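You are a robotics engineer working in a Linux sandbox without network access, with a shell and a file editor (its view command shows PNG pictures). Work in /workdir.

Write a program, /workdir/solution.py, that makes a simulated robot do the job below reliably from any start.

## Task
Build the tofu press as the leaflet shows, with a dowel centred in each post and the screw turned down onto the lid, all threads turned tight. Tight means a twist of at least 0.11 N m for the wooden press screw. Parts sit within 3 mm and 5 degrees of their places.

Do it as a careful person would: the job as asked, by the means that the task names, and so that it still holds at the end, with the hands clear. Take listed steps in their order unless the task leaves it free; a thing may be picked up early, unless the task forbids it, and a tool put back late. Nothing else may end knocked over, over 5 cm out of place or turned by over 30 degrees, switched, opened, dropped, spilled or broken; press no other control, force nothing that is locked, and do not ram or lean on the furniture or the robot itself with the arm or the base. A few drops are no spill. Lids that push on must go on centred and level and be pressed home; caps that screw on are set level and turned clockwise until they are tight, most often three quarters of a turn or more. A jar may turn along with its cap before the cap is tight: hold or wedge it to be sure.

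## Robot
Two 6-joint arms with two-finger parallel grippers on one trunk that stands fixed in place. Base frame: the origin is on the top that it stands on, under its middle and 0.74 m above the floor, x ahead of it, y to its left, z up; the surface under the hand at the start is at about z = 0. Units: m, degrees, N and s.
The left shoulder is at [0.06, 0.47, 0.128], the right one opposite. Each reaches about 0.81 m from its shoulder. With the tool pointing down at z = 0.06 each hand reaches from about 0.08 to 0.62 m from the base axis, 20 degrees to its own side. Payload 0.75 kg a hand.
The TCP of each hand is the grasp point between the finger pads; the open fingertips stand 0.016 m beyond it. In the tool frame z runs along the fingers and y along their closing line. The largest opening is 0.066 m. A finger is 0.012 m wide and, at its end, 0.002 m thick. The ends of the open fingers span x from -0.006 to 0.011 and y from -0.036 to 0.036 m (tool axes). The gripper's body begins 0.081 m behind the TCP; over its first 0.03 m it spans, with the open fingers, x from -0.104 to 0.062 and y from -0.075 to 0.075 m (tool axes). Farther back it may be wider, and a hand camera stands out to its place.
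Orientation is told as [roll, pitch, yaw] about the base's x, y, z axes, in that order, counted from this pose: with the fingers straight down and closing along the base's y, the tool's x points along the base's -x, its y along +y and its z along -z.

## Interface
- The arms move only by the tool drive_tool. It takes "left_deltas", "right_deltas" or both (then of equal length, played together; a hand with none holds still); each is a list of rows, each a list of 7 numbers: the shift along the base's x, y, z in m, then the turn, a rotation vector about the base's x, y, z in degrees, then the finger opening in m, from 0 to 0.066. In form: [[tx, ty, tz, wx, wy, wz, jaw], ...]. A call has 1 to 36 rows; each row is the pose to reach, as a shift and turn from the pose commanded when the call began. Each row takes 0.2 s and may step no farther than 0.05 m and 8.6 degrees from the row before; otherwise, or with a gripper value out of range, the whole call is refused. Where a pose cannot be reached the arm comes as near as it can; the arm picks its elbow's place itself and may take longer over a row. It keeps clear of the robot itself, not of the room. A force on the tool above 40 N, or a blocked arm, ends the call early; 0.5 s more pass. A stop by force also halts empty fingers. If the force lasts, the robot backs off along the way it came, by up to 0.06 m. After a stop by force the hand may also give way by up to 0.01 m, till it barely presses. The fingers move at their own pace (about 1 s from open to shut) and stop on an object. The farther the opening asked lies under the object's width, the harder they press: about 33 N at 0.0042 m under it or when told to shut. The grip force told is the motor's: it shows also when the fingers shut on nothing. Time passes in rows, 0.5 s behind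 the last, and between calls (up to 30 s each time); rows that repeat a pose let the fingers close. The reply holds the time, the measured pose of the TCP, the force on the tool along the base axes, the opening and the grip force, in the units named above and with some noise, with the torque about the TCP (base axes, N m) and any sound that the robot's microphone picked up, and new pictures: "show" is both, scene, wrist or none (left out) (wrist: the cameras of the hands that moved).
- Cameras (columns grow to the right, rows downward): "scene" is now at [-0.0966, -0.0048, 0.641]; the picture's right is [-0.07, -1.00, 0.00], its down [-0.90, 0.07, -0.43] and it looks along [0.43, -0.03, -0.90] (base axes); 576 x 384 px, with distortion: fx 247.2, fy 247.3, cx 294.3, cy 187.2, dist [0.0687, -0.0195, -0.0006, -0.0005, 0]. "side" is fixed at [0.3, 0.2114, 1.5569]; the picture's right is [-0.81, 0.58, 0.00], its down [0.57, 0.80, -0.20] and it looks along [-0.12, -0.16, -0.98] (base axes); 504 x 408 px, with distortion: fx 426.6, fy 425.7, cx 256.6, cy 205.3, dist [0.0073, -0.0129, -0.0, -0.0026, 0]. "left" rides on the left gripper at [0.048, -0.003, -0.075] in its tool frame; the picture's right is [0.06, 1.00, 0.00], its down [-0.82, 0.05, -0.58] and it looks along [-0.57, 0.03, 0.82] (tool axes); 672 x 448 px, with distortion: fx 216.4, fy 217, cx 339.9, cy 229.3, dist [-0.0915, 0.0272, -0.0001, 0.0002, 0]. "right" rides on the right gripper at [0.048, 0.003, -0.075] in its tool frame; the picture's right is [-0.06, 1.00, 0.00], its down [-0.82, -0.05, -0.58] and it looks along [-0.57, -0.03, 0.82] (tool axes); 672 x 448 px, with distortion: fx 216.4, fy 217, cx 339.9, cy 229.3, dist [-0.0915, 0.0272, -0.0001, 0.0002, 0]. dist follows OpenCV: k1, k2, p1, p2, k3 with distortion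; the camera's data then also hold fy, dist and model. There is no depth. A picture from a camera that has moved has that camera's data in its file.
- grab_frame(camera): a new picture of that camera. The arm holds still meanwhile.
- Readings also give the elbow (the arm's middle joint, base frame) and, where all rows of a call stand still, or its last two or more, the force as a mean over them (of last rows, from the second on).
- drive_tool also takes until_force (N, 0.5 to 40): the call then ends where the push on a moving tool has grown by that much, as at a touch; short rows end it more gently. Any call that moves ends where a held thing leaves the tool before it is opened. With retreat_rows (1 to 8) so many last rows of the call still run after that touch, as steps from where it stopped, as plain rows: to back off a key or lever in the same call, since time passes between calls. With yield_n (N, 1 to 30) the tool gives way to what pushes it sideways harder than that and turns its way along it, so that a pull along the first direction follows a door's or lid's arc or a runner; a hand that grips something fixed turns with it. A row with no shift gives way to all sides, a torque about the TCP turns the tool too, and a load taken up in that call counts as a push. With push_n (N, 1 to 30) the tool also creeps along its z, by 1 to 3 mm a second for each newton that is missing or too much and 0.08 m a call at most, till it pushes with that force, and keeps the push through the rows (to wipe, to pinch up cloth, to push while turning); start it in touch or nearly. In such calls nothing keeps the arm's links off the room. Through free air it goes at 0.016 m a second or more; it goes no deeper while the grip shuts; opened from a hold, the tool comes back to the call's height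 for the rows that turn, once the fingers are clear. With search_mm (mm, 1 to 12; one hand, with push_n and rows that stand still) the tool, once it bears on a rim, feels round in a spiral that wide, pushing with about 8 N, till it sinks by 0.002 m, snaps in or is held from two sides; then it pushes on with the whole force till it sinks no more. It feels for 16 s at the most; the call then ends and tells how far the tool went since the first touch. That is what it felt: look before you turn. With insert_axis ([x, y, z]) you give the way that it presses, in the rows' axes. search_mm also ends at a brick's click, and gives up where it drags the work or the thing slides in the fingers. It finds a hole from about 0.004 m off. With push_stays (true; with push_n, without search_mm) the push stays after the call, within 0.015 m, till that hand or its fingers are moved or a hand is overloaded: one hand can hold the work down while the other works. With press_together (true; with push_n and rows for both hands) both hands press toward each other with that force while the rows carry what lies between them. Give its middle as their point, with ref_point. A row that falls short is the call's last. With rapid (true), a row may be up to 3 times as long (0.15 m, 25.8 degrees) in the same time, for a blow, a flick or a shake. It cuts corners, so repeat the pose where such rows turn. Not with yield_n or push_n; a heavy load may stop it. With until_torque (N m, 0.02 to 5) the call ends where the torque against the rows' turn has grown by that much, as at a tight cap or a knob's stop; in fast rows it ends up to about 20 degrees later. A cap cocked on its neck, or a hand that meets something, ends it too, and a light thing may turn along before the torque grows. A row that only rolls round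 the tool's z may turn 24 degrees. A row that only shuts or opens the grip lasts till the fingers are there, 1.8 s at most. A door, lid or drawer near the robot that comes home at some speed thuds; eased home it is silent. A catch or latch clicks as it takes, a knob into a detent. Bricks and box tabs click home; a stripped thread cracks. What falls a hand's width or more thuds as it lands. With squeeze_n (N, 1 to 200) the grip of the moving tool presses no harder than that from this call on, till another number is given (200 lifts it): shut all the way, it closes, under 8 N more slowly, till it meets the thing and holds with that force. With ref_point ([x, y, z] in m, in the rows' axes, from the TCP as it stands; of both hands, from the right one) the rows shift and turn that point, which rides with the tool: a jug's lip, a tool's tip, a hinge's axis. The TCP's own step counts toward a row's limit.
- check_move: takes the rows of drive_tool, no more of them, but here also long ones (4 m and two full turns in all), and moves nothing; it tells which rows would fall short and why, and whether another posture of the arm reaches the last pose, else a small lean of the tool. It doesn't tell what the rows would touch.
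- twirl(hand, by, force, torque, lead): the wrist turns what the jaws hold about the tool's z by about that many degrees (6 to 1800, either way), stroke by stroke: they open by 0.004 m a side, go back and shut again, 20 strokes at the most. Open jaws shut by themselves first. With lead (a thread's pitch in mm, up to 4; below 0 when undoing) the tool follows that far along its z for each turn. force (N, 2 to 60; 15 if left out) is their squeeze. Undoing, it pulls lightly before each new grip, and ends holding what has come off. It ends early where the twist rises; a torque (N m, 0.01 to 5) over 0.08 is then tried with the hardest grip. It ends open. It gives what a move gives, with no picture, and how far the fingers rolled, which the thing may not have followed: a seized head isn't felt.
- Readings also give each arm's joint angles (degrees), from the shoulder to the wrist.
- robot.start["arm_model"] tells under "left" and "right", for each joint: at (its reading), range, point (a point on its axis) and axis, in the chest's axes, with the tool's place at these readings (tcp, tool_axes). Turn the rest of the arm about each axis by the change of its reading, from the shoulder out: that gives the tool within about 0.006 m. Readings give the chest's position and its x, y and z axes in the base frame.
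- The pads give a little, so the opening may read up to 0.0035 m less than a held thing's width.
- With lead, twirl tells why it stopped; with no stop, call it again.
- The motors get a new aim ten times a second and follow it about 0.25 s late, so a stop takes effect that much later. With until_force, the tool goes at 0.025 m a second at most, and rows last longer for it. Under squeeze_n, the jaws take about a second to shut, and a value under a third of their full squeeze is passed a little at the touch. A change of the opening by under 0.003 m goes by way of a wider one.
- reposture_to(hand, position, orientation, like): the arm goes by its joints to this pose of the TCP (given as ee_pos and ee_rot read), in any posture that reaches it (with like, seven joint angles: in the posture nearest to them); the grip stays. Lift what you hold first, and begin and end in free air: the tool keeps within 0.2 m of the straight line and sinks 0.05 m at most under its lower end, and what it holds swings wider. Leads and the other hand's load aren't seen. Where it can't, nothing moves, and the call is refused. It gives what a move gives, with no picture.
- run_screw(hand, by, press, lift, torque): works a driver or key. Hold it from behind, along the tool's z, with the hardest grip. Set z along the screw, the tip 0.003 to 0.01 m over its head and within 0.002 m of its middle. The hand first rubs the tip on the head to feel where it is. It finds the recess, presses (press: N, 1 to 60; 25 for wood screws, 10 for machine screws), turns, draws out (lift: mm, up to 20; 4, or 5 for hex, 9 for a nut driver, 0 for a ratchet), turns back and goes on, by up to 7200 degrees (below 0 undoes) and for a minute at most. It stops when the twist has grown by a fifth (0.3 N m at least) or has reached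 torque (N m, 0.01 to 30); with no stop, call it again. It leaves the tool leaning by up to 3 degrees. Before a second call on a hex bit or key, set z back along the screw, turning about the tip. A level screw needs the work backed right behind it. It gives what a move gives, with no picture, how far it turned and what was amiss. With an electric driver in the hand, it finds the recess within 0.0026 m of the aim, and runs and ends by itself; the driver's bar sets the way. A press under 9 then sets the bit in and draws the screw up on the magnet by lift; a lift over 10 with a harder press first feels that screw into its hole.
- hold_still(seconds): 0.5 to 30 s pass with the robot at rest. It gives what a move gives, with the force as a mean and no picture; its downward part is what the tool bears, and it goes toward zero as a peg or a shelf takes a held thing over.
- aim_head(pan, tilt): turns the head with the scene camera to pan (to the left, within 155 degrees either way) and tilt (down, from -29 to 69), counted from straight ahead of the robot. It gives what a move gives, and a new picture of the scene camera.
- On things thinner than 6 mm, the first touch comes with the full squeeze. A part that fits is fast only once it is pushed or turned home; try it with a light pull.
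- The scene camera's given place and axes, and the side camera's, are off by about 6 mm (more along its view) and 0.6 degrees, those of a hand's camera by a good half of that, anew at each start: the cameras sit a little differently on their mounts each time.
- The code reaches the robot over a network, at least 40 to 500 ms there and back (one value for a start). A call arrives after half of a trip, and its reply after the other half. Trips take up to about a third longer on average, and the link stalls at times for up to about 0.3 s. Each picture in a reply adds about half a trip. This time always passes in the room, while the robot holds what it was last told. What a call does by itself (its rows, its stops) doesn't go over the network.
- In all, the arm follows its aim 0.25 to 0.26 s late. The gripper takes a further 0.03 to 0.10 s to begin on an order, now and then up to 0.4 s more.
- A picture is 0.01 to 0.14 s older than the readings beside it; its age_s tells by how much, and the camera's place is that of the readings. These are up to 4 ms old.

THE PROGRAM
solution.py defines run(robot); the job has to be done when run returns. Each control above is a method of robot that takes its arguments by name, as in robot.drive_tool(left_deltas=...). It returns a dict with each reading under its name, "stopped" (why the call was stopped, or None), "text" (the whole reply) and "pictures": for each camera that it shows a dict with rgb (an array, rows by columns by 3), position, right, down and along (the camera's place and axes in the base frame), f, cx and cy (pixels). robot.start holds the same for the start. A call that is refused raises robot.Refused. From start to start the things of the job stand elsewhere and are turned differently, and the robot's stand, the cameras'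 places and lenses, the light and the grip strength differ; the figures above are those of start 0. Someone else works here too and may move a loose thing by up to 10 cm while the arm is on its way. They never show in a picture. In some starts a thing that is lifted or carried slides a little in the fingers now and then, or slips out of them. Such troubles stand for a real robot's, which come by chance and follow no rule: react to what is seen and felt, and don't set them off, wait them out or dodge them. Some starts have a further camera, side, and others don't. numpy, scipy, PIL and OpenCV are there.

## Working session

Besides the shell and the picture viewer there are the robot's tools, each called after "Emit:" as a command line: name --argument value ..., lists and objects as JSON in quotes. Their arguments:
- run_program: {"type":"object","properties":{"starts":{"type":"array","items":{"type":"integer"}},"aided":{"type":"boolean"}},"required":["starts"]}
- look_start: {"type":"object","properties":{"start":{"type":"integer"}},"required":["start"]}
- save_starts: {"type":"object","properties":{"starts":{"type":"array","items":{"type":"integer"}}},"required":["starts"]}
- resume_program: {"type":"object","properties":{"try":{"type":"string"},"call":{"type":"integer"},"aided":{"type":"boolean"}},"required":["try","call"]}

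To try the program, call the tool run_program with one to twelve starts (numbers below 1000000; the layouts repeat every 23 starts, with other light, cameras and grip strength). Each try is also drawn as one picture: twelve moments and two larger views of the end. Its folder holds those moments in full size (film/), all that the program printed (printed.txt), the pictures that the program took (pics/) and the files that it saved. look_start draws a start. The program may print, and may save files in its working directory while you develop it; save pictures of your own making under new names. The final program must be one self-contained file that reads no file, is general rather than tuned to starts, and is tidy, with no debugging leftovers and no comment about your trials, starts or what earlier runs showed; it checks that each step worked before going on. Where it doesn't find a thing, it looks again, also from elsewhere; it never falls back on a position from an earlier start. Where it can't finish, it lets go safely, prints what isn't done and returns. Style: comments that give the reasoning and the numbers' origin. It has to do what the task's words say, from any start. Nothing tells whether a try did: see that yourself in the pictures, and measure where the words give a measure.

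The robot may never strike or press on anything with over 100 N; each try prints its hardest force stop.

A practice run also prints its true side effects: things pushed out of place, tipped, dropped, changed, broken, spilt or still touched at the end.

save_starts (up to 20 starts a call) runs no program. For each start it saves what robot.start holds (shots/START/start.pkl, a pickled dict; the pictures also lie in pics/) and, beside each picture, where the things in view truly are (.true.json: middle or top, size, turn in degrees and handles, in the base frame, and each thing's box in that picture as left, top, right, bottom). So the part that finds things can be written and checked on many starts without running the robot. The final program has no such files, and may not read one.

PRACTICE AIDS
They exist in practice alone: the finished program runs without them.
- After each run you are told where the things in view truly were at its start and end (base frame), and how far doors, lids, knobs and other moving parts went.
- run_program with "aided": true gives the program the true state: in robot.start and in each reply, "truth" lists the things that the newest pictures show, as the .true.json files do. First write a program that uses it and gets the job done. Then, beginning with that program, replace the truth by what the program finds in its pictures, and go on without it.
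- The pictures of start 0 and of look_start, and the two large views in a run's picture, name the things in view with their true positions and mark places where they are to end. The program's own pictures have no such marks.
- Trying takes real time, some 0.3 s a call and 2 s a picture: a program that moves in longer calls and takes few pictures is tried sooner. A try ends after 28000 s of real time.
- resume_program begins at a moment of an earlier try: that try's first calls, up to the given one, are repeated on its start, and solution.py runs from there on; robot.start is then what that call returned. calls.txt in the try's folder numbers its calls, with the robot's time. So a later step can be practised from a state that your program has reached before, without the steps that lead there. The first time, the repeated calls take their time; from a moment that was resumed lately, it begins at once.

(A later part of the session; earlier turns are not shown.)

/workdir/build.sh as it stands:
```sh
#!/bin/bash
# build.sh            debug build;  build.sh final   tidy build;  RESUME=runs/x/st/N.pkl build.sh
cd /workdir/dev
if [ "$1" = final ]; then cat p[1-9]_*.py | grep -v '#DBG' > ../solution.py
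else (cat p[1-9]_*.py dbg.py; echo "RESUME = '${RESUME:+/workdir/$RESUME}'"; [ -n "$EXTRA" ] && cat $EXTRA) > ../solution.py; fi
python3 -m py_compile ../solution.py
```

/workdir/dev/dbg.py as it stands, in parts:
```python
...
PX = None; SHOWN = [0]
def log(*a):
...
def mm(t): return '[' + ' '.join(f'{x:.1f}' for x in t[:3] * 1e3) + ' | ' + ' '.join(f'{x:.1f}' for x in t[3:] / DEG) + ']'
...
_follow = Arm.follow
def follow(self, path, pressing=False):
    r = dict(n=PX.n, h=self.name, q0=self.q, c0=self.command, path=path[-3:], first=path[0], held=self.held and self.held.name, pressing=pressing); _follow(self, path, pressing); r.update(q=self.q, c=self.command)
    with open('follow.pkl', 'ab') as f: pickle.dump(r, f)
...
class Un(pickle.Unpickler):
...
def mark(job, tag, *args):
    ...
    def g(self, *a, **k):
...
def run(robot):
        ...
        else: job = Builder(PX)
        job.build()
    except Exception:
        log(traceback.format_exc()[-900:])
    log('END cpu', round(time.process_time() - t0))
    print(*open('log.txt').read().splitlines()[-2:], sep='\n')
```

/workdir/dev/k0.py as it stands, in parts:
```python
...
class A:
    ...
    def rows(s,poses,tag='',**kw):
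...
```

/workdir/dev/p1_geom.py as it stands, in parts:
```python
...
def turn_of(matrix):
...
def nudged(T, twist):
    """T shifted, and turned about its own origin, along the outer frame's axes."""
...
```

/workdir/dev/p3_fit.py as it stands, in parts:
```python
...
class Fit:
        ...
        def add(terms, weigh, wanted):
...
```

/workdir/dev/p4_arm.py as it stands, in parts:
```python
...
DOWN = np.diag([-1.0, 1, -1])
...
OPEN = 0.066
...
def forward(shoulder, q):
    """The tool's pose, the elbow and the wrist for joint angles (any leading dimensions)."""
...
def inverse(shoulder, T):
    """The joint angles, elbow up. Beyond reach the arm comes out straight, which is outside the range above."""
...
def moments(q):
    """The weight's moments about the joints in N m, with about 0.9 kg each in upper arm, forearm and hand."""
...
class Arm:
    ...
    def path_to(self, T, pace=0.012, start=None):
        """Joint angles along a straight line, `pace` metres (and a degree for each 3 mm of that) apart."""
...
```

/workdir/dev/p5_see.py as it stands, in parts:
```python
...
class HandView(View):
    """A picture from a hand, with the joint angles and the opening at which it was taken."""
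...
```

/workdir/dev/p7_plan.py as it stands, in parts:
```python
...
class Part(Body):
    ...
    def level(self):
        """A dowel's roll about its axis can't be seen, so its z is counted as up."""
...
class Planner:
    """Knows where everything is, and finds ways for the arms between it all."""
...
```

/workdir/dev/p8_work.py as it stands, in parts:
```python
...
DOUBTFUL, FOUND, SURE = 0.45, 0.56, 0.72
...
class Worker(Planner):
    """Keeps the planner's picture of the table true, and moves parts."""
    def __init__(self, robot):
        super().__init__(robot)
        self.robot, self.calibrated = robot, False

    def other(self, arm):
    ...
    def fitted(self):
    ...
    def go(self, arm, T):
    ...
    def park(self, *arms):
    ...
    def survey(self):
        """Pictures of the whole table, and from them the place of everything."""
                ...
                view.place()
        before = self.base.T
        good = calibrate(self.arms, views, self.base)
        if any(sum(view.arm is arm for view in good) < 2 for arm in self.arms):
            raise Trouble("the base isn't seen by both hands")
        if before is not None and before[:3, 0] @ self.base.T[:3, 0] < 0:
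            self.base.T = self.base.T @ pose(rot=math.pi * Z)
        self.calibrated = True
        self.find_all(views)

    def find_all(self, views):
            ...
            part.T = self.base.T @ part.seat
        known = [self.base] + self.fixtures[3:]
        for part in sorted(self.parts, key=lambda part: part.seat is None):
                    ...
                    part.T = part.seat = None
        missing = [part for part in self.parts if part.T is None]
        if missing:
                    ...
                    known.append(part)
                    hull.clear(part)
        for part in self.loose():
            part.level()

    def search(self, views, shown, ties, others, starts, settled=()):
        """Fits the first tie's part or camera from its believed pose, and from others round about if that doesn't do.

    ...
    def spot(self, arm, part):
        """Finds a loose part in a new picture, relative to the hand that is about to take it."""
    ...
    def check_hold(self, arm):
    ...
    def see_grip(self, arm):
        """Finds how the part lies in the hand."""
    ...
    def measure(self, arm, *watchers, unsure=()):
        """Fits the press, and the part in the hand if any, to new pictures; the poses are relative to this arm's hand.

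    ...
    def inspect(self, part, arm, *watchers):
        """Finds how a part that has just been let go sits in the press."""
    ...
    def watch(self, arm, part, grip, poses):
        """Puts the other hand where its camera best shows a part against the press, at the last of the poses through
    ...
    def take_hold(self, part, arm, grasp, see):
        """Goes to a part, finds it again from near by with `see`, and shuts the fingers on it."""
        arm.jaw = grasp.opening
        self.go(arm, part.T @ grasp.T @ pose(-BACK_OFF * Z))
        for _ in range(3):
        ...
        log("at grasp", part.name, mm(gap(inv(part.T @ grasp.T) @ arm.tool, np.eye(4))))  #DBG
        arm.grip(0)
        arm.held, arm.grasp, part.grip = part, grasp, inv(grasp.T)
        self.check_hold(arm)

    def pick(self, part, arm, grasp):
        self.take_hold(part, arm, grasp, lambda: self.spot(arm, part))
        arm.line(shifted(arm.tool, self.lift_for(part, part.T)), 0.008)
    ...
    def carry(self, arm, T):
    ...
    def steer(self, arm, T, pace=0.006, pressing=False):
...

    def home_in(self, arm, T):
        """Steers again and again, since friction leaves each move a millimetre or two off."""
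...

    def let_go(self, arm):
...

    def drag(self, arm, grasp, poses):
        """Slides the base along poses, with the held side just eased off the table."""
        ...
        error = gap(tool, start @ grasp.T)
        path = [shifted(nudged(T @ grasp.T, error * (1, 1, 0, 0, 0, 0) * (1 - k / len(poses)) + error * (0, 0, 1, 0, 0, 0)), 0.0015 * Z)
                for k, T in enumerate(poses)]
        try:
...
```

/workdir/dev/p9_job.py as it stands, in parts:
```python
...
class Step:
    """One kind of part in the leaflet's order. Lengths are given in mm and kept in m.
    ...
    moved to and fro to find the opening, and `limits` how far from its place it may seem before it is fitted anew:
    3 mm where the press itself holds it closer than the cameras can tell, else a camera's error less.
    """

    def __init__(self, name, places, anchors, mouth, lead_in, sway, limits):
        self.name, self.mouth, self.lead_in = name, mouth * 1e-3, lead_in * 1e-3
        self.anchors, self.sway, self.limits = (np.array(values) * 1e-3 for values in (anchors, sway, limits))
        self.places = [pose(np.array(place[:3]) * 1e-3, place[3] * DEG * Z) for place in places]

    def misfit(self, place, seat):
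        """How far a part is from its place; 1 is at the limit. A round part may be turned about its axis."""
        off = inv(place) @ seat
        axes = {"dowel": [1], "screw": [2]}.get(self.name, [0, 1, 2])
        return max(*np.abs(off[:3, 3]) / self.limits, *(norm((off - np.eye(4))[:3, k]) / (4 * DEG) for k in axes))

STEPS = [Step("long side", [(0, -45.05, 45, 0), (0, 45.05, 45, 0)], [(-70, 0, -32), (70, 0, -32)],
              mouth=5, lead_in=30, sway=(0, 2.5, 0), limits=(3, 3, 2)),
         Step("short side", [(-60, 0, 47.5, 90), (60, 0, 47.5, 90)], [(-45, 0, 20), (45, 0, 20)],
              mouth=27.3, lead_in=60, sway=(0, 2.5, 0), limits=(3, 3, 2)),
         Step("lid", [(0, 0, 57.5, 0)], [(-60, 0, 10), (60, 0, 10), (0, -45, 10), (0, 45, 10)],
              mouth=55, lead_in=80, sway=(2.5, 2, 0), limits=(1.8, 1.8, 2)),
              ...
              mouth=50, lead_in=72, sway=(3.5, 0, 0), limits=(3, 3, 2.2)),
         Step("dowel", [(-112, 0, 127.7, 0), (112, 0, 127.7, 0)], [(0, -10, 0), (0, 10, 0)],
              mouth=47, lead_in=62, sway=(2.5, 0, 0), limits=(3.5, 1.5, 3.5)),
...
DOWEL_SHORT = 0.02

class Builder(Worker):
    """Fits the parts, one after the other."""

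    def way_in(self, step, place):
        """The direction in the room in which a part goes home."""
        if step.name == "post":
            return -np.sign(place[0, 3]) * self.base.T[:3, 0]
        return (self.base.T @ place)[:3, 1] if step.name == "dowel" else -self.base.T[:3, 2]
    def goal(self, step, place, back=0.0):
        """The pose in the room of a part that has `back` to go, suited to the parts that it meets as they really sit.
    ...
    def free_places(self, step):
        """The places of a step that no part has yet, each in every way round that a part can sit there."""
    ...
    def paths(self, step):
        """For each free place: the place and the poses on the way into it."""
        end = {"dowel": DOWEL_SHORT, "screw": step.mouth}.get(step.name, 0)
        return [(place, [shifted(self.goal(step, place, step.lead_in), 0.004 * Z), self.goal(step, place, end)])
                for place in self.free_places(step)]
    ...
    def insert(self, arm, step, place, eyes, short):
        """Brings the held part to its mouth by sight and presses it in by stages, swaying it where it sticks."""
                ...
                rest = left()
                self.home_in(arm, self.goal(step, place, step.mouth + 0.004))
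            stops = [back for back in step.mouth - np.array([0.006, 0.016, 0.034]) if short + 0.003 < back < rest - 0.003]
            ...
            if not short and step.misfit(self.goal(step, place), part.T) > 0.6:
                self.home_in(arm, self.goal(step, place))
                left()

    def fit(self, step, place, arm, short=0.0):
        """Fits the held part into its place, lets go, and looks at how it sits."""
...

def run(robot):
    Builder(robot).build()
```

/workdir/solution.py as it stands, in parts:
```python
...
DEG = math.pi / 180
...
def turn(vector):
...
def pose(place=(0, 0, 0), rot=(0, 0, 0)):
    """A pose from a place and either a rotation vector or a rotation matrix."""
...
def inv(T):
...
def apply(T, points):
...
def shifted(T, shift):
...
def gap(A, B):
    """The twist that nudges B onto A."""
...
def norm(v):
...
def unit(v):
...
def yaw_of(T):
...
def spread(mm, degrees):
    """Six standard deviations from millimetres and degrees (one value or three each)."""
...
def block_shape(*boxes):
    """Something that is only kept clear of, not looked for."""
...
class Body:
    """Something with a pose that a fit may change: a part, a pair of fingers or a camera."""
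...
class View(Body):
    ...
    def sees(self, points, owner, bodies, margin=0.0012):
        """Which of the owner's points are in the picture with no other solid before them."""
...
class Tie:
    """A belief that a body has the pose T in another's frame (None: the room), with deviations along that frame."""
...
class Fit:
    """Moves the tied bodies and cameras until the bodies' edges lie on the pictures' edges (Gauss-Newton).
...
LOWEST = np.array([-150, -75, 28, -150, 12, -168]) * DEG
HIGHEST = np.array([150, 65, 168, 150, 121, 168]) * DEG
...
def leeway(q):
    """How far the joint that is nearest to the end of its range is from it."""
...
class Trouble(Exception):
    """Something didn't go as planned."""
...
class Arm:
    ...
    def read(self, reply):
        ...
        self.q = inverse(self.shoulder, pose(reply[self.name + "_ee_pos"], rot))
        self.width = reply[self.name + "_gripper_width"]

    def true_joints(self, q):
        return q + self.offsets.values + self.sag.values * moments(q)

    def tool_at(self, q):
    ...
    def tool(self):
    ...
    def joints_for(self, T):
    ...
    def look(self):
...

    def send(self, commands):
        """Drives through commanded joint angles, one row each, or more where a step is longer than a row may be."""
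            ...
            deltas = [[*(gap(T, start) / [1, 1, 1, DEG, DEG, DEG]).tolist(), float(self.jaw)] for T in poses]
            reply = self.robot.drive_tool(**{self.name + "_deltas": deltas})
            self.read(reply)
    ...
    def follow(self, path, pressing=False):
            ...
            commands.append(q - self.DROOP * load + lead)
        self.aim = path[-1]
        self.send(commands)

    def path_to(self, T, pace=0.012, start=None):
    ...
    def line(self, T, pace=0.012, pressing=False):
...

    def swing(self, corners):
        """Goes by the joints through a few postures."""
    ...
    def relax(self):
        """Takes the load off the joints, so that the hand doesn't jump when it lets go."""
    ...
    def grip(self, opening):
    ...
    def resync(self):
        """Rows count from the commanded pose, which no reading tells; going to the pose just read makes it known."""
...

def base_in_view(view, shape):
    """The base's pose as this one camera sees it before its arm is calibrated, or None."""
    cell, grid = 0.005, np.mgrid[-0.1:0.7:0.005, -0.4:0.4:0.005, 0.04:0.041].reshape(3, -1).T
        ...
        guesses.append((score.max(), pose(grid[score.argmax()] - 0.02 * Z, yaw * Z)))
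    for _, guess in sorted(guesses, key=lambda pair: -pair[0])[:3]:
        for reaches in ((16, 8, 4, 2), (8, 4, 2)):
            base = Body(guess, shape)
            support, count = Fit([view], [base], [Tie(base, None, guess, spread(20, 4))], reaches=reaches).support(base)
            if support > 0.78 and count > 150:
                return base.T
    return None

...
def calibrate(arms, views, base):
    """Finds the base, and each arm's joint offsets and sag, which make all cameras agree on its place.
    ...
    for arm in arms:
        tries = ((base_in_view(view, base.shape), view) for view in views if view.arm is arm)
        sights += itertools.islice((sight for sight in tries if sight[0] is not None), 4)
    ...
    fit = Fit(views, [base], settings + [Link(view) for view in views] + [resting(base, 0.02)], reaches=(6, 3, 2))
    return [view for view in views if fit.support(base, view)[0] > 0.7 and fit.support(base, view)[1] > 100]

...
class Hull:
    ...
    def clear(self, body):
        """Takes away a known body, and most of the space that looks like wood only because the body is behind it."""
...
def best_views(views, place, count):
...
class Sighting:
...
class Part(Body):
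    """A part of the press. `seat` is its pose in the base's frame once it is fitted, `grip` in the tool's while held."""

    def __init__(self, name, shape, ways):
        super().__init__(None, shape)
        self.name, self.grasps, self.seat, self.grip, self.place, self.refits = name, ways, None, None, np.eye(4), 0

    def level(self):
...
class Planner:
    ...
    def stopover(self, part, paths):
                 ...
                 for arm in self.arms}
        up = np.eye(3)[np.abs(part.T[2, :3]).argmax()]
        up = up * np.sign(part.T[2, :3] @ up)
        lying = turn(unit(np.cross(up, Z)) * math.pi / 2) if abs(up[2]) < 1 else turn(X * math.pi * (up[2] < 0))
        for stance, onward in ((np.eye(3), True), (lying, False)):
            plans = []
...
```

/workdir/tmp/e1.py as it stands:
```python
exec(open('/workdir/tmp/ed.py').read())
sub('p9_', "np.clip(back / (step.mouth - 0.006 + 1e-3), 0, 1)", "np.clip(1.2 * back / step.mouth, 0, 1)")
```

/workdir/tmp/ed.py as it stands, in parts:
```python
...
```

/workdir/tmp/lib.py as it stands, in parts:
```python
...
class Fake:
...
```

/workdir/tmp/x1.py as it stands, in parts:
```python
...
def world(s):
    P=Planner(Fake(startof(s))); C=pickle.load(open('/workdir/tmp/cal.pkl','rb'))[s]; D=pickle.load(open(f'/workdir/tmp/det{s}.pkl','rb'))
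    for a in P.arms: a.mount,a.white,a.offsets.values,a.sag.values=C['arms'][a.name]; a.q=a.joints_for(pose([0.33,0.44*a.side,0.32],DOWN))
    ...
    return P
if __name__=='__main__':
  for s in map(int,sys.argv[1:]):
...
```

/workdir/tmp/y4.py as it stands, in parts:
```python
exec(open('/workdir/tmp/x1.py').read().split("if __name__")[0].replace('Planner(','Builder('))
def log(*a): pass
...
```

```bash
cd /workdir && cp -r dev dev_bak_024 && python3 - <<'E'
exec(open('tmp/ed.py').read())
# ---- arm
sub('p4_','''        self.width = reply[self.name + "_gripper_width"]
''','''        self.width = reply[self.name + "_gripper_width"]
        # The torque against a clockwise roll. Only the last joint's friction shows in it.
        self.twist = -rot[:, 2] @ reply[self.name + "_wrist_torque"]
''')
sub('p4_','def send(self, commands):','def send(self, commands, **stops):')
sub('p4_','''drive_tool(**{self.name + "_deltas": deltas})''','''drive_tool(**{self.name + "_deltas": deltas}, **stops)''')
sub('p4_','def follow(self, path, pressing=False):','def follow(self, path, pressing=False, **stops):')
sub('p4_','''        self.aim = path[-1]
        self.send(commands)
''','''        self.aim = path[-1]
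        self.send(commands, **stops)
''')
sub('p4_','''    def swing(self, corners):''','''    def home_in(self, T):
        """Goes to a pose again and again, since friction leaves each move a millimetre or two off."""
        for k in range(4):
            self.line(T, 0.006)
            miss = gap(T, self.tool)
            log("   home", mm(miss))  #DBG
            if norm(miss[:3]) + 0.05 * norm(miss[3:]) < 0.001 + 0.0003 * k:
                break

    def wind(self, by, pace, pitch, **stops):
        """Rolls the upright hand clockwise by `pace` a row, sinking along a thread's pitch."""
        start, angles = self.tool_at(self.aim), np.linspace(0, by, 1 + math.ceil(by / pace))[1:]
        poses = [shifted(start, -pitch * angle / (2 * math.pi) * Z) @ pose(rot=angle * Z) for angle in angles]
        if poses:
            self.follow(self.joints_for(np.array(poses)), True, **stops)

    def wound_back(self, poses):
        """Which of the poses leaves the last joint the most room to roll clockwise."""
        return int(np.argmin((self.joints_for(np.array(poses))[:, 5] - LOWEST[5] - 4 * DEG) % (2 * math.pi)))

    def swing(self, corners):''')
# ---- see
sub('p5_','''def base_in_view(view, shape):
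    """The base's pose as this one camera sees it before its arm is calibrated, or None."""''','''def base_in_view(view, base):
    """The base's pose as this one camera sees it, however far its arm is from being calibrated, or None."""''')
sub('p5_','''    for _, guess in sorted(guesses, key=lambda pair: -pair[0])[:3]:
        for reaches in ((16, 8, 4, 2), (8, 4, 2)):
            base = Body(guess, shape)
            support, count = Fit([view], [base], [Tie(base, None, guess, spread(20, 4))], reaches=reaches).support(base)
            if support > 0.78 and count > 150:
                return base.T
''','''    for guess in [base.T] * (base.T is not None) + [T for _, T in sorted(guesses, key=lambda pair: -pair[0])[:3]]:
        for reaches in ((16, 8, 4, 2), (8, 4, 2)):
            body = Body(guess, base.shape)
            support, count = Fit([view], [body], [Tie(body, None, guess, spread(20, 4))], reaches=reaches).support(body)
            if support > 0.78 and count > (150 if base.T is None else 100):
                return body.T
''')
sub('p5_','base_in_view(view, base.shape)','base_in_view(view, base)')
sub('p5_','fit.support(base, view)[1] > 100]','fit.support(base, view)[1] > 80]')
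# ---- plan
sub('p7_','''    """A part of the press. `seat` is its pose in the base's frame once it is fitted, `grip` in the tool's while held."""

    def __init__(self, name, shape, ways):
        super().__init__(None, shape)
        self.name, self.grasps, self.seat, self.grip, self.place, self.refits = name, ways, None, None, np.eye(4), 0
''','''    """A part of the press. In the base's frame, `place` is where it belongs and `seat` where it sits once it is
    fitted; `grip` is its pose in the tool's frame while it is held."""

    def __init__(self, name, shape, ways):
        super().__init__(None, shape)
        self.name, self.grasps, self.place, self.seat, self.grip = name, ways, np.eye(4), None, None
        self.has_sat, self.refits = False, 0

    def stance(self):
        """The turn from upright that lays the part on the face that is now nearest to the table."""
        up = np.eye(3)[np.abs(self.T[2, :3]).argmax()]
        up = up * np.sign(self.T[2, :3] @ up)
        return turn(unit(np.cross(up, Z)) * math.pi / 2) if abs(up[2]) < 1 else turn(X * math.pi * (up[2] < 0))
''')
sub('p7_','''        up = np.eye(3)[np.abs(part.T[2, :3]).argmax()]
        up = up * np.sign(part.T[2, :3] @ up)
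        lying = turn(unit(np.cross(up, Z)) * math.pi / 2) if abs(up[2]) < 1 else turn(X * math.pi * (up[2] < 0))
        for stance, onward in ((np.eye(3), True), (lying, False)):''','''        for stance, onward in ((np.eye(3), True), (part.stance(), False)):''')
# ---- work
sub('p8_','''        before = self.base.T
        good = calibrate(self.arms, views, self.base)
        if any(sum(view.arm is arm for view in good) < 2 for arm in self.arms):
            raise Trouble("the base isn't seen by both hands")
        if before is not None and before[:3, 0] @ self.base.T[:3, 0] < 0:
            self.base.T = self.base.T @ pose(rot=math.pi * Z)
        self.calibrated = True
        self.find_all(views)
''','''        # The parts that sit in the base go with it, as boxes that hide some of its edges.
        press = Body(self.base.T, copy.copy(self.base.shape))
        for part in self.fitted():
            press.shape.centres = np.vstack([press.shape.centres, apply(part.seat, part.shape.centres)])
            press.shape.halves = np.vstack([press.shape.halves, part.shape.halves @ np.abs(part.seat[:3, :3]).T + 0.002])
        good = calibrate(self.arms, views, press)
        log("survey", [sum(view.arm is arm for view in good) for arm in self.arms], press.T is not None and press.T[:3, 3] * 1e3)  #DBG
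        if len(good) < 2 or not self.calibrated and any(sum(view.arm is arm for view in good) < 2 for arm in self.arms):
            raise Trouble("the base isn't seen well enough")
        flipped = self.base.T is not None and self.base.T[:3, 0] @ press.T[:3, 0] < 0
        self.base.T, self.calibrated = press.T @ pose(rot=math.pi * Z * flipped), True
        self.find_all(views)
''')
s=open('dev/p8_work.py').read()
a=s.index('        known = [self.base] + self.fixtures[3:]'); b=s.index('        missing = [part for part in self.parts if part.T is None]')
s=s[:a]+'''        known, hidden = [self.base] + [self.leaflet] * bool(self.leaflet), {}
        for part in sorted(self.parts, key=lambda part: part.seat is None):
            if part.T is not None:
                others = [body for body in [self.base] + self.parts if body.T is not None and body is not part]
                sighting = Sighting(best_views(views, part.T[:3, 3], 6), part.shape, part.T, others, spread(3, 2), (4, 2))
                log("again", part.name, round(sighting.quality, 2), mm(gap(sighting.T, part.T)))  #DBG
                if part.seat is None:
                    part.T = sighting.T if sighting.quality > FOUND + 0.05 else None
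                elif sighting.quality < 0.35:
                    hidden[part], part.T, part.seat = part.seat, None, None
                if part.T is not None:
                    known.append(part)
'''+s[b:]
s=s.replace('''                    hull.clear(part)
        for part in self.loose():
''','''                    hull.clear(part)
                elif part in hidden:
                    # A fitted part that is nowhere else is still in the press, behind the others.
                    part.T, part.seat = self.base.T @ hidden[part], hidden[part]
        for part in self.loose():
''')
a=s.index('    def home_in(self, arm, T):'); b=s.index('    def drag(self')
s=s[:a]+'''    def let_go(self, arm, back=BACK_OFF):
        part = arm.held
        arm.relax()
        arm.grip(arm.grasp.opening)
        part.T, arm.held = arm.tool @ part.grip, None
        if back:
            arm.line(arm.tool @ pose(-back * Z), 0.008)

    def set_down(self, arm, T):
        part = arm.held
        self.carry(arm, shifted(T, 0.03 * Z))
        self.see_grip(arm)
        self.steer(arm, shifted(T, -0.003 * Z))
        self.let_go(arm)
        part.T = T
        self.spot(arm, part)

    def put_away(self, arm):
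        """Sets the held part down on a free spot near by, upright if it can be."""
        part = arm.held
        for stance in (np.eye(3), part.stance()):
            spots = list(itertools.islice(self.free_spots(part, stance), 200))
            ratings = [self.rate_resting(arm, [arm.grasp], part, T)[0] - 2 * norm(gap(T, part.T)[:3]) for T in spots]
            if max(ratings, default=-np.inf) > -np.inf:
                return self.set_down(arm, spots[int(np.argmax(ratings))])
        raise Trouble(f"there is no room to set the {part.name} down")

    def lower(self, arm):
        """Lowers the held part straight onto whatever is under it, and lets go."""
        drops = np.arange(0, 0.4, 0.002)
        q = arm.joints_for(np.array([shifted(arm.tool, -drop * Z) for drop in drops]))
        free = (self.clearance(arm, q, arm.jaw, load=True) > 0) & (leeway(q) > 0)
        try:
            arm.line(shifted(arm.tool, -drops[free.argmin()] * Z), 0.006)
        finally:
            self.let_go(arm)

    def withdraw(self, arm):
        """Takes an empty hand out from between the things, the way its fingers point or else straight up."""
        if arm.jaw == 0:
            arm.grip(arm.grasp.opening)
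        if arm.tool[2, 3] < 0.26:
            try:
                arm.line(arm.tool @ pose(-BACK_OFF * Z), 0.008)
            except Trouble:
                arm.line(shifted(arm.tool, BACK_OFF * Z), 0.008)

'''+s[b:]
s=s.replace('''        arm.grip(0)
        arm.held, arm.grasp, part.grip = part, grasp, inv(grasp.T)
        self.check_hold(arm)

    def pick(self, part, arm, grasp):
''','''        self.shut_on(part, arm, grasp)

    def shut_on(self, part, arm, grasp):
        arm.grasp = grasp
        arm.grip(0)
        arm.held, part.grip = part, inv(grasp.T)
        self.check_hold(arm)

    def pick(self, part, arm, grasp):
        part.has_sat, part.place = False, None
''')
s=s.replace("0.0015 * Z)\n","0.0005 * Z)\n")
open('dev/p8_work.py','w').write(s)

# ---- job
s=open('dev/p9_job.py').read()
s=s.replace('''    3 mm where the press itself holds it closer than the cameras can tell, else a camera's error less.
    """

    def __init__(self, name, places, anchors, mouth, lead_in, sway, limits):
        self.name, self.mouth, self.lead_in = name, mouth * 1e-3, lead_in * 1e-3
''','''    3 mm where the press itself holds it closer than the cameras can tell, else a camera's error less.
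    The first push ends `short` of its place.
    """

    def __init__(self, name, places, anchors, mouth, lead_in, sway, limits, short=0):
        self.name, self.mouth, self.lead_in, self.short = name, mouth * 1e-3, lead_in * 1e-3, short * 1e-3
''')
a=s.index('         Step("dowel"'); b=s.index('class Builder')
s=s[:a]+'''         # Held by its end, a dowel goes in only so far before the fingers meet the post.
         Step("dowel", [(-112, 0, 127.7, 0), (112, 0, 127.7, 0)], [(0, -10, 0), (0, 10, 0)],
              mouth=47, lead_in=62, sway=(2.5, 0, 0), limits=(3.5, 1.5, 3.5), short=20),
         Step("screw", [(0, 0, 134, 0)], [(0, 0, -10)],
              mouth=35.2, lead_in=55, sway=(2, 0, 0), limits=(3, 3, 3), short=31.2)]
STEP = {step.name: step for step in STEPS}
# The screw sinks 8 mm a turn (measured). It is turned till the twist has grown by well over the 0.11 N m asked for.
PITCH, TIGHT = 0.008, 0.18


def zone_around(T, margin):
    """The room that the press needs, with its posts on their way in, and a margin in mm."""
    return Body(T, block_shape(((-170 - margin, 170 + margin), (-95 - margin, 95 + margin), (-20, 200))))


'''+s[b:]
s=s.replace('''    """Fits the parts, one after the other."""
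''','''    """Fits the parts, one after the other."""

    def __init__(self, robot):
        super().__init__(robot)
        self.tight, self.idle_twists = False, []
''')
s=s.replace('''        end = {"dowel": DOWEL_SHORT, "screw": step.mouth}.get(step.name, 0)
''','').replace('self.goal(step, place, end)])','self.goal(step, place, step.short)])')
s=s.replace('self.home_in(arm, self.goal(step, place, step.mouth + 0.004))','arm.home_in(self.goal(step, place, step.mouth + 0.004) @ inv(part.grip))')
s=s.replace('self.home_in(arm, self.goal(step, place))','arm.home_in(self.goal(step, place) @ inv(part.grip))')
a=s.index('    def fit(self')
s=s[:a]+'''    def stroke(self, arm, rest):
        """Turns the held screw as far as the wrist goes. Returns whether it has got tight.

        It goes fast till 3 mm above the lid, and from there in short steps with a look at the twist after each.
        """
        end = HIGHEST[5] - 4 * DEG
        arm.wind(np.clip((rest - 0.003) / PITCH * 2 * math.pi, 0, end - arm.aim[5]), 7 * DEG, PITCH, until_torque=0.3)
        log("   fast", round(rest * 1e3, 1), round(arm.q[5] / DEG), round(arm.twist, 3), round(arm.tool[2, 3] * 1e3, 1), arm.width)  #DBG
        if rest > 0.004:
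            self.idle_twists += [self.twist(arm)]
        idle, rise = np.median(self.idle_twists or [0.06]), 0
        while arm.aim[5] < end - 6 * DEG:
            try:
                arm.wind((2 if rise > TIGHT / 3 else 6) * DEG, 2 * DEG, PITCH, until_torque=TIGHT)
            except Trouble:
                self.check_hold(arm)
            rise = arm.twist - idle
            log("   slow", round(arm.command[5] / DEG, 1), round(arm.q[5] / DEG, 1), round(rise, 3), round(arm.tool[2, 3] * 1e3, 1), screw_truth(arm))  #DBG
            if rise > TIGHT and self.twist(arm) - idle > TIGHT:
                overdo(self, arm, idle)  #DBG
                return True
        return False

    def twist(self, arm):
        """The mean of some readings, as a single one is off by about 0.03 N m."""
        twists = [arm.twist]
        for _ in range(3):
            arm.read(self.robot.hold_still(seconds=0.5))
            twists.append(arm.twist)
        log("   twists", np.round(twists, 3).tolist())  #DBG
        return np.mean(twists)

    def tighten(self, arm, step, place, eyes):
        """Turns the screw down stroke by stroke, and sees after each how far it has sunk."""
        part = arm.held
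        for _ in range(10):
            rest = (part.T - self.goal(step, place))[2, 3]
            if rest > step.mouth - 0.005:
                # Until its thread has taken, the screw needs a light push: the arm gives about 1 N for each mm.
                self.steer(arm, self.goal(step, place, rest - 0.003) @ pose(rot=yaw_of(inv(self.base.T @ place) @ part.T) * Z))
            tight = self.stroke(arm, rest)
            self.check_hold(arm)
            if tight:
                if (part.T - self.goal(step, place))[2, 3] > 0.005:
                    raise Trouble("the screw is stuck before it reaches the lid")
                self.tight = True
                return
            self.release(arm, 0)
            upright, ways = pose(part.T[:3, 3], yaw_of(part.T) * Z), [way for way in part.grasps if way.firm]
            grasp = ways[arm.wound_back([upright @ way.T for way in ways])]
            arm.swing([np.r_[arm.q[:5], arm.joints_for(upright @ grasp.T)[5]]])
            self.inspect(part, arm, *eyes)
            arm.home_in(shifted(upright, part.T[:3, 3] - upright[:3, 3]) @ grasp.T)
            self.shut_on(part, arm, grasp)
            part.seat = None
        raise Trouble("the screw doesn't get tight")

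    def release(self, arm, back=BACK_OFF):
        """Lets go of a part that sits in the press."""
        part = arm.held
        part.has_sat, part.seat = True, inv(self.base.T) @ arm.tool @ part.grip
        self.let_go(arm, back)

    def fit(self, step, place, arm):
        """Fits the held part into its place, lets go, and looks at how it sits."""
        part = arm.held
        part.place, short = place, 0 if part.has_sat else step.short
        poses = [part.T, self.goal(step, place, short), self.goal(step, place, step.mouth)]
        if step.name == "screw":
            poses = [self.goal(step, place) @ pose(rot=by * DEG * Z) for by in range(0, 360, 30)] + poses
        eyes = self.watch(arm, part, part.grip, poses)
        if not (step.name == "screw" and part.has_sat):
            self.insert(arm, step, place, eyes, short)
        if step.name == "screw":
            part.has_sat = True
            self.tighten(arm, step, place, eyes)
        self.release(arm)
        self.inspect(part, arm, *eyes)
        self.park(self.other(arm), arm)

    def refit(self, step, part):
        """Takes hold of a part where it sits in the press, and fits it anew."""
        ways, home = [way for way in part.grasps if way.firm], self.goal(step, part.place)
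        if step.name == "screw":
            home = shifted(part.T, (home - part.T)[:3, 3])
        ratings = [self.rate(arm, ways, [home, part.T], part) + self.rate(arm, ways, [home], part) - [way.cost for way in ways]
                   for arm in self.arms]
        hand, way = np.unravel_index(np.argmax(ratings), np.shape(ratings))
        part.refits += 1
        log("REFIT", part.name, hand, np.max(ratings), ways[way].T[:3, 3] * 1e3)  #DBG
        if np.max(ratings) > -np.inf:
            arm = self.arms[hand]
            self.take_hold(part, arm, ways[way], lambda: self.inspect(part, arm))
            part.seat = None
            self.fit(step, part.place, arm)

    def move_aside(self, part, paths):
        plan = self.stopover(part, paths)
        if plan is None:
            raise Trouble(f"the {part.name} can't be taken where it lies")
        _, part, arm, grasp, path = plan
        log("ASIDE", part.name, arm.name, part.T[:3, 3] * 1e3, part.T[2, :3], path[-1][:3, 3] * 1e3, path[-1][2, :3])  #DBG
        self.pick(part, arm, grasp)
        self.set_down(arm, path[-1])
        self.park()

    def inside(self, zone):
        """The loose parts that reach into a zone."""
        return [part for part in self.loose() if part.T is not None and distance(carried(part.shape, part.T[None]), 0.0, [zone])[0] < 0]

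    def bring_base(self):
        """One move towards having the base at the site, with nothing near it. Returns whether it is there."""
        site = self.choose_site()
        self.kept_free = [zone_around(site, 20)]
        crowding, off = self.inside(self.kept_free[0]), gap(site, self.base.T)
        there = norm(off[:2]) < 0.014 and abs(math.sin(off[5])) < 0.08
        if not there:
            ways = list(itertools.islice(self.base_ways(site), 8))
            if not ways:
                raise Trouble("the base has no way to where both arms reach it")
            parts = [part for part in self.loose() if part.T is not None]
            poses = min(ways, key=lambda poses: len(self.in_the_way(poses, parts, 0.012)))
            crowding = self.in_the_way(poses, parts, 0.012) + crowding
            self.kept_free += [Body(T, self.base.shape) for T in poses[::3]]
        if crowding:
            actual, self.base.T = self.base.T, site
            paths = [path for _, path in self.paths(STEP[crowding[0].name])]
            self.base.T = actual
            self.move_aside(crowding[0], paths)
        elif not there:
            plan = self.drag_plan(poses)
            if plan is None:
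                raise Trouble("no hand can take the base")
            self.drag(*plan)
            log("DRAGGED", plan[0].name, mm(gap(self.base.T, plan[2][-1])))  #DBG
            self.park()
        return there and not crowding

    def advance(self, step):
        """One move towards having a part of this kind in its place."""
        self.kept_free, crowding = [zone_around(self.base.T, 20)], self.inside(zone_around(self.base.T, 0))
        parts = crowding[:1] or [part for part in self.kinds[step.name] if part.seat is None and part.T is not None]
        if not parts:
            raise Trouble(f"a {step.name} isn't found")
        ways = self.paths(STEP[parts[0].name])
        plan = parts[0].name == step.name and self.direct(parts, [path for _, path in ways])
        if not plan:
            return self.move_aside(parts[0], [path for _, path in ways])
        _, part, arm, grasp, path = plan
        place = next(place for place, each in ways if each is path)
        if step.name == "screw":
            place, path = ways[arm.wound_back([each[0] @ grasp.T for _, each in ways])]
        log("PLAN", part.name, arm.name, round(plan[0], 2), "cost", grasp.cost, place[:3, 3] * 1e3)  #DBG
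        self.pick(part, arm, grasp)
        self.carry(arm, path[0])
        mark(self, "carried", step, place, arm)  #DBG
        self.fit(step, place, arm)

    def misfit(self, part):
        step = STEP[part.name]
        return step.misfit(inv(self.base.T) @ self.goal(step, part.place), part.seat)

    def adopt(self):
        """Counts a loose part that is found on its way into a place as sitting there, to be pushed home."""
        for part in self.loose():
            step = STEP[part.name]
            for place in self.free_places(step) if part.T is not None else ():
                rest = (self.goal(step, place) - part.T)[:3, 3] @ self.way_in(step, place)
                off = gap(self.goal(step, place, rest), part.T)
                tilt = max(norm((self.base.T @ place - part.T)[:3, k]) for k in step.axes)
                if -0.003 < rest < step.mouth - 0.001 and norm(off[:3]) < 0.005 and tilt < 10 * DEG:
                    part.place, part.seat, part.has_sat = place, inv(self.base.T) @ part.T, True
                    log("ADOPT", part.name, rest)  #DBG
                    break

    def move(self):
        """Does the next thing that the leaflet calls for."""
        if not self.fitted() and not self.bring_base():
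            return
        for rank, step in enumerate(STEPS):
            parts = self.kinds[step.name]
            # A part with later ones around it is seen less well, and is taken again only if it is clearly off.
            limit = 1.6 if any(STEP[part.name] in STEPS[rank + 1:] for part in self.fitted()) else 1
            for part in parts:
                if part.seat is not None and part.refits < 4 and (step.name == "screw" or self.misfit(part) > limit):
                    return self.refit(step, part)
            if any(part.seat is None for part in parts):
                return self.advance(step)
        raise Trouble("the screw can't be turned")

    def empty(self, arm):
        """Gets rid of a held part: one that sits in the press stays there, another is drawn out and set down."""
        part = arm.held
        self.check_hold(arm)
        if part.has_sat:
            return self.release(arm)
        if part.place is not None:
            self.steer(arm, self.goal(STEP[part.name], part.place, STEP[part.name].lead_in))
        self.put_away(arm)

    def recover(self):
        """Brings both hands, empty, to their resting places, whatever goes wrong on the way."""
        def attempt(action, *arguments):
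            try:
                action(*arguments)
            except (Trouble, self.robot.Refused) as trouble:
                print("while clearing up:", trouble)

        for arm in sorted(self.arms, key=lambda arm: arm.held is not None):
            for action in (self.empty, self.lower):
                if arm.held:
                    attempt(action, arm)
            attempt(self.withdraw, arm)
            attempt(self.park, arm)
            arm.resync()

    def build(self):
        """Builds the press. After any trouble it clears up, looks at everything again and goes on from what it sees."""
        troubles, moves = 0, 0
        for arm in self.arms:
            arm.resync()
        while not self.tight and troubles < 12 and moves < 70:
            try:
                self.survey()
                self.adopt()
                while not self.tight and moves < 70:
                    moves += 1
                    mark(self, "move")  #DBG
                    self.move()
            except (Trouble, self.robot.Refused) as trouble:
                troubles += 1
                print("trouble:", trouble)
                mark(self, "trouble")  #DBG
                self.recover()
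        self.report()

    def report(self):
        undone = [f"a {part.name} isn't in its place" for part in self.parts if part.seat is None or self.misfit(part) > 1.7]
        undone += ["the screw isn't tight"] * (not self.tight)
        print("Not done: " + "; ".join(undone) if undone else "The press is built and its screw is tight.")


def run(robot):
    Builder(robot).build()
'''
s=s.replace('''        self.anchors, self.sway, self.limits =''','''        # A round part may be turned about its own axis, so only that axis has to point the right way.
        self.axes = {"dowel": [1], "screw": [2]}.get(name, [0, 1, 2])
        self.anchors, self.sway, self.limits =''')
s=s.replace('''"""How far a part is from its place; 1 is at the limit. A round part may be turned about its axis."""''','''"""How far a part is from its place; 1 is at the limit."""''')
s=s.replace('''        axes = {"dowel": [1], "screw": [2]}.get(self.name, [0, 1, 2])
''','').replace('for k in axes))','for k in self.axes))')
open('dev/p9_job.py','w').write(s)

s=open('dev/dbg.py').read()
s=s.replace("def follow(self, path, pressing=False):","def follow(self, path, pressing=False, **stops):").replace("_follow(self, path, pressing);","_follow(self, path, pressing, **stops);")
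s=s.replace("def run(robot):","""_print = print
def print(*a): log('PRINT', *a); _print(PX.n, *a)
def screw_truth(arm):
    if not PX.start.get('truth'): return ''
    if arm.twist > 0.11: arm.look()
    else: return ''
    return [(t['centre'], t['yaw']) for t in PX.last['truth'] if t['name'] in ('wooden press screw', 'tofu press base', 'press beam')]
OVERDO = ()
def overdo(job, arm, idle):
    if PX.start['left_ee_pos'][0] not in OVERDO: return
    for k in range(30):
        arm.wind(2 * DEG, 2 * DEG, PITCH); log('   over', round(arm.command[5] / DEG, 1), round(arm.q[5] / DEG, 1), round(arm.twist - idle, 3), screw_truth(arm))
        if arm.aim[5] > 166 * DEG: break
AFTER = lambda job: None
def run(robot):""").replace("        job.build()\n","        job.build(); AFTER(job)\n").replace("    print(*open('log.txt').read().splitlines()[-2:], sep='\\n')","    _print(*open('log.txt').read().splitlines()[-1:], sep='\\n')")
s=s.replace("log(traceback.format_exc()[-900:])","print(traceback.format_exc()[-900:])")
open('dev/dbg.py','w').write(s)
E
./build.sh && python3 -m pyflakes solution.py 2>/dev/null | head
```

```text
(no output)
```

```bash
cd /workdir && python3 - <<'E'
exec(open('tmp/ed.py').read())
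s=open('dev/p8_work.py').read()
a=s.index('        if arm.tool[2, 3] < 0.26:'); b=s.index('    def drag(self')
s=s[:a]+'''        # Nothing on the table is as high as 0.24 m.
        for T in (arm.tool @ pose(-BACK_OFF * Z), shifted(arm.tool, BACK_OFF * Z)) if arm.tool[2, 3] < 0.27 else ():
            path = arm.path_to(T)
            now, then = self.clearance(arm, np.array([arm.q, path[-1]]), arm.jaw)
            if leeway(path).min() > -4 * DEG and then >= min(now, 0.02):
                return arm.line(T, 0.008)

'''+s[b:]
s=s.replace("        arm.jaw = grasp.opening\n        self.go(arm, part.T @ grasp.T","        arm.jaw, self.tried = grasp.opening, grasp\n        self.go(arm, part.T @ grasp.T")
s=s.replace("self.robot, self.calibrated = robot, False","self.robot, self.calibrated, self.tried = robot, False, None")
open('dev/p8_work.py','w').write(s)
sub('p9_','''                mark(self, "trouble")  #DBG
''','''                mark(self, "trouble")  #DBG
                if self.tried:
                    # The grasp may have been to blame, so next time another one is liked a little better.
                    self.tried.cost += 0.25
''')
E
cat > tmp/mock.py <<'E'
"""mock.py layout[:seed] ...  ideal robot, vision stubbed; seed>0 injects drops"""
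exec(open('/workdir/tmp/x1.py').read().split("if __name__")[0].replace('Planner(Fake(startof(s)))','Builder(Mock(startof(s)))'))
import traceback, builtins
V=int(os.environ.get('V',0)); OUT=[]
def log(*a):
    if V>1 or V and str(a[0])[0].isupper(): builtins.print(*a)
    if a[0] in('PLAN','ASIDE','REFIT'): OUT.append({'PLAN':'','ASIDE':'via-','REFIT':'re-'}[a[0]]+a[1][:2]+str(a[2])[0].upper()+(f'{a[3]:.1f}' if a[0]=='PLAN' else ''))
    if a[0]=='DRAGGED': OUT.append('drag')
def print(*a):
    OUT.append('<'+' '.join(map(str,a))+'>')
    if V: builtins.print(*a)
def mark(*a): pass
show=overdo=mark
def mm(t): return ''
truth=screw_truth=lambda *a:''
class Mock:
    class Refused(Exception): pass
    def __init__(s,start): s.start=start; s.t=0; s.q={}; s.cmd={}; s.w={'left':OPEN,'right':OPEN}; s.lost={}; s.drop=0; s.hits=set()
    def reply(s,stopped=None):
        o={'stopped':stopped,'text':''}
        for a in s.J.arms:
            T=forward(a.shoulder,s.q[a.name])[0]; o[a.name+'_ee_pos']=T[:3,3]; o[a.name+'_ee_rot']=Rotation.from_matrix(T[:3,:3]@DOWN).as_euler('xyz',degrees=True); o[a.name+'_gripper_width']=s.w[a.name]
            tw=0.05
            if a.held and a.held.name=='screw': tw+=max(0,0.154-(a.tool_at(s.q[a.name])@a.held.grip)[2,3])*300*(norm((a.held.T-s.J.base.T)[:2,3])<0.02)
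            o[a.name+'_wrist_torque']=-tw*T[:3,2]
        return o
    def reposture_to(s,hand,position,orientation):
        a=s.J.arms[hand=='right']; s.cmd[hand]=forward(a.shoulder,s.q[hand])[0]; return s.reply()
    def hold_still(s,seconds): s.t+=seconds; return s.reply()
    def drive_tool(s,until_torque=None,**k):
        (h,rows),=k.items(); h=h[:-7]; a=s.J.arms[h=='right']; rows=np.array(rows); T0=last=s.cmd[h]; qs=[]; assert 1<=len(rows)<=36 and 0<=rows[0,6]<=0.066
        for r in rows:
            T=nudged(T0,r[:6]*[1,1,1,DEG,DEG,DEG]); g=gap(T,last); assert norm(g[:3])<=0.05 and norm(g[3:])<=8.6*DEG,g; last=T
            c=inverse(a.shoulder,T); c=c+a.DROOP*moments(c); b=0.85*(a.LAG+[0,0.045*DEG,0,0,0,0]*np.abs(moments(c))); s.q[h]=np.clip(s.q[h],c-b,c+b); qs.append(s.q[h])
        s.cmd[h]=T; s.t+=0.2*len(rows)+0.8
        s.w[h]=rows[-1,6] or (a.grasp.width-0.001 if a.held or s.w[h]>0.001 else 0)
        near=[p for p in s.J.parts+[s.J.base] if s.J.tried in p.grasps and p.T is not None and norm((p.T-a.tool)[:3,3])<0.2]
        c=s.J.clearance(a,np.array(qs),s.w[h],near).min()
        if c<-0.001: s.hits.add(f'{h[0]}:{OUT[-1] if OUT else ""}:{c*1e3:.0f}')
        p=a.held
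        if p and p is not s.J.base and not p.has_sat and p.place is None and s.rng.random()<s.drop:
            T=a.tool_at(s.q[h])@p.grip; tips=[t for t in p.shape.stances if p.name=='screw' or round(norm(t)/DEG)%90==0]; R=turn(tips[s.rng.integers(len(tips))])
            if p.name=='screw' and 1<norm(turn_of(R))<2: R=turn(80*DEG*X)
            keep,s.J.kept_free=s.J.kept_free,[]; s.lost[p]=min(itertools.islice(s.J.free_spots(p,R),150),key=lambda S:norm((S-T)[:2,3])); s.J.kept_free=keep
            s.w[h]=0; OUT.append(f'DROP-{p.name[:2]}{np.round(R[2]).astype(int).tolist()}'); s.cmd[h]=forward(a.shoulder,s.q[h])[0]; return s.reply('left the tool')
        return s.reply()
def survey(self):
    self.park(); self.robot.t+=100; self.calibrated=True
    for p,T in self.robot.lost.items(): p.T=T; p.level()
    self.robot.lost={}
def measure(self,arm,*w,unsure=()):
    if arm.held: self.check_hold(arm)
    for p in self.fitted(): p.T=self.base.T@p.seat
Worker.survey=survey; Worker.measure=measure; Worker.spot=lambda s,a,p:None; Worker.see_grip=lambda s,a:s.check_hold(a)
def inspect(self,part,arm,*w): self.measure(arm); part.level(); part.seat=inv(self.base.T)@part.T
Worker.inspect=inspect
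if not os.environ.get('WATCH'): Worker.watch=lambda *a:[]
def mockrun(s,seed=0):
    global J
    OUT.clear(); t=time.time(); J=world(s); R=J.robot; R.J=J; R.rng=np.random.default_rng([s,seed]); R.drop=0.05*(seed>0); J.chance=np.random.default_rng(seed)
    for a in J.arms: R.q[a.name]=a.q; a.view=HandView(a,R.start['pictures'][a.name])
    try: J.build()
    except Exception: OUT.append(traceback.format_exc()[-700:])
    builtins.print(f'{s}:{seed}',' '.join(OUT).replace('<The press is built and its screw is tight.>','OK').replace('<trouble: the left hand stopped: left the tool>','').replace('<trouble: the right hand stopped: left the tool>','')[:int(os.environ.get('W',420))],sorted(R.hits),f'{R.t:.0f}s cpu {time.time()-t:.0f}',flush=True)
if __name__=='__main__':
    for x in sys.argv[1:]: mockrun(*map(int,x.split(':')))
E
(WATCH=1 python3 tmp/mock.py 0 1 > tmp/m0.txt 2>&1 &  WATCH=1 python3 tmp/mock.py 2 3 > tmp/m1.txt 2>&1; wait); cat tmp/m0.txt tmp/m1.txt
```

```text
Still running in the background as job /tmp/bash_jobs.1000/43bd5a256dd9 (pid 6365).
```

```bash
cd /workdir && cat tmp/m0.txt tmp/m1.txt; top -bn1 | head -12
```

```text
top - 23:38:15 up  5:58,  0 users,  load average: 2.03, 1.78, 1.03
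Tasks: 76 total, 3 running, 73 sleep, 0 d-sleep, 0 stopped, 0 zombie
%Cpu(s): 95.5 us,  2.3 sy,  0.0 ni,  0.0 id,  0.0 wa,  0.0 hi,  0.0 si,  2.3 st 
MiB Mem :   3987.2 total,   3501.7 free,    463.3 used,    243.8 buff/cache     
MiB Swap:      0.0 total,      0.0 free,      0.0 used.   3523.9 avail Mem 

  PID USER      PR  NI    VIRT    RES    SHR S  %CPU  %MEM     TIME+ COMMAND
 6371 agent     20   0  504564 120440  48984 R 102.6   2.9   9:55.23 python3.13
 6370 agent     20   0  505308 121020  48808 R  97.8   3.0   9:51.34 python3.13
    1 root      10 -10   62908  11788   9208 S   0.0   0.3   0:36.09 process_a+
    2 root      20   0       0      0      0 S   0.0   0.0   0:00.01 kthreadd
    3 root      20   0       0      0      0 S   0.0   0.0   0:00.00 pool_work+
```

```bash
cd /workdir && kill -- -$(cat /tmp/bash_jobs.1000/43bd5a256dd9/pid); V=1 timeout -s INT 70 python3 -u tmp/mock.py 0 2>&1 | cut -c1-200 | tail -40
```

```text
PLAN short side left 4.67 cost 0.0 [60.   0.  47.5]
PLAN lid left 5.0 cost 0.0 [ 0.   0.  57.5]
PLAN post right 4.85 cost 0.15 [111.8   0.   68.2]
PLAN post right 3.18 cost 0.45 [-111.8    0.    68.2]
trouble: the right arm has no free way
PLAN post right 3.36 cost 0.45 [-111.8    0.    68.2]
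trouble: the right arm has no free way
PLAN post right 3.27 cost 0.7 [-111.8    0.    68.2]
trouble: the right arm has no free way
PLAN post right 3.09 cost 0.7 [-111.8    0.    68.2]
trouble: the right arm has no free way
PLAN post right 3.02 cost 0.95 [-111.8    0.    68.2]
trouble: the right arm has no free way
PLAN post right 2.8 cost 0.95 [-111.8    0.    68.2]
PLAN beam right 4.72 cost 0.0 [  0.    0.  115.2]
PLAN dowel right 3.94 cost 0.44999999999999996 [112.    0.  127.7]
REFIT dowel 1 2.7925675216389285 [  0.   -30.5    9.39]
PLAN dowel right 3.68 cost 0.0 [-112.     0.   127.7]
REFIT dowel 1 2.860791924866499 [  0.  -26.5   9. ]
Traceback (most recent call last):
  File "/workdir/tmp/mock.py", line 66, in <module>
    for x in sys.argv[1:]: mockrun(*map(int,x.split(':')))
                           ~~~~~~~^^^^^^^^^^^^^^^^^^^^^^^^
  File "/workdir/tmp/mock.py", line 62, in mockrun
    try: J.build()
         ~~~~~~~^^
  File "p9_job", line 368, in build
  File "p9_job", line 327, in move
  File "p9_job", line 287, in advance
  File "p9_job", line 237, in move_aside
  File "p7_plan", line 255, in stopover
  File "p7_plan", line 207, in rate_resting
  File "p7_plan", line 186, in rate
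  File "p4_arm", line 137, in joints_for
  File "p4_arm", line 62, in moments
    try: J.build()
    
KeyboardInterrupt
```

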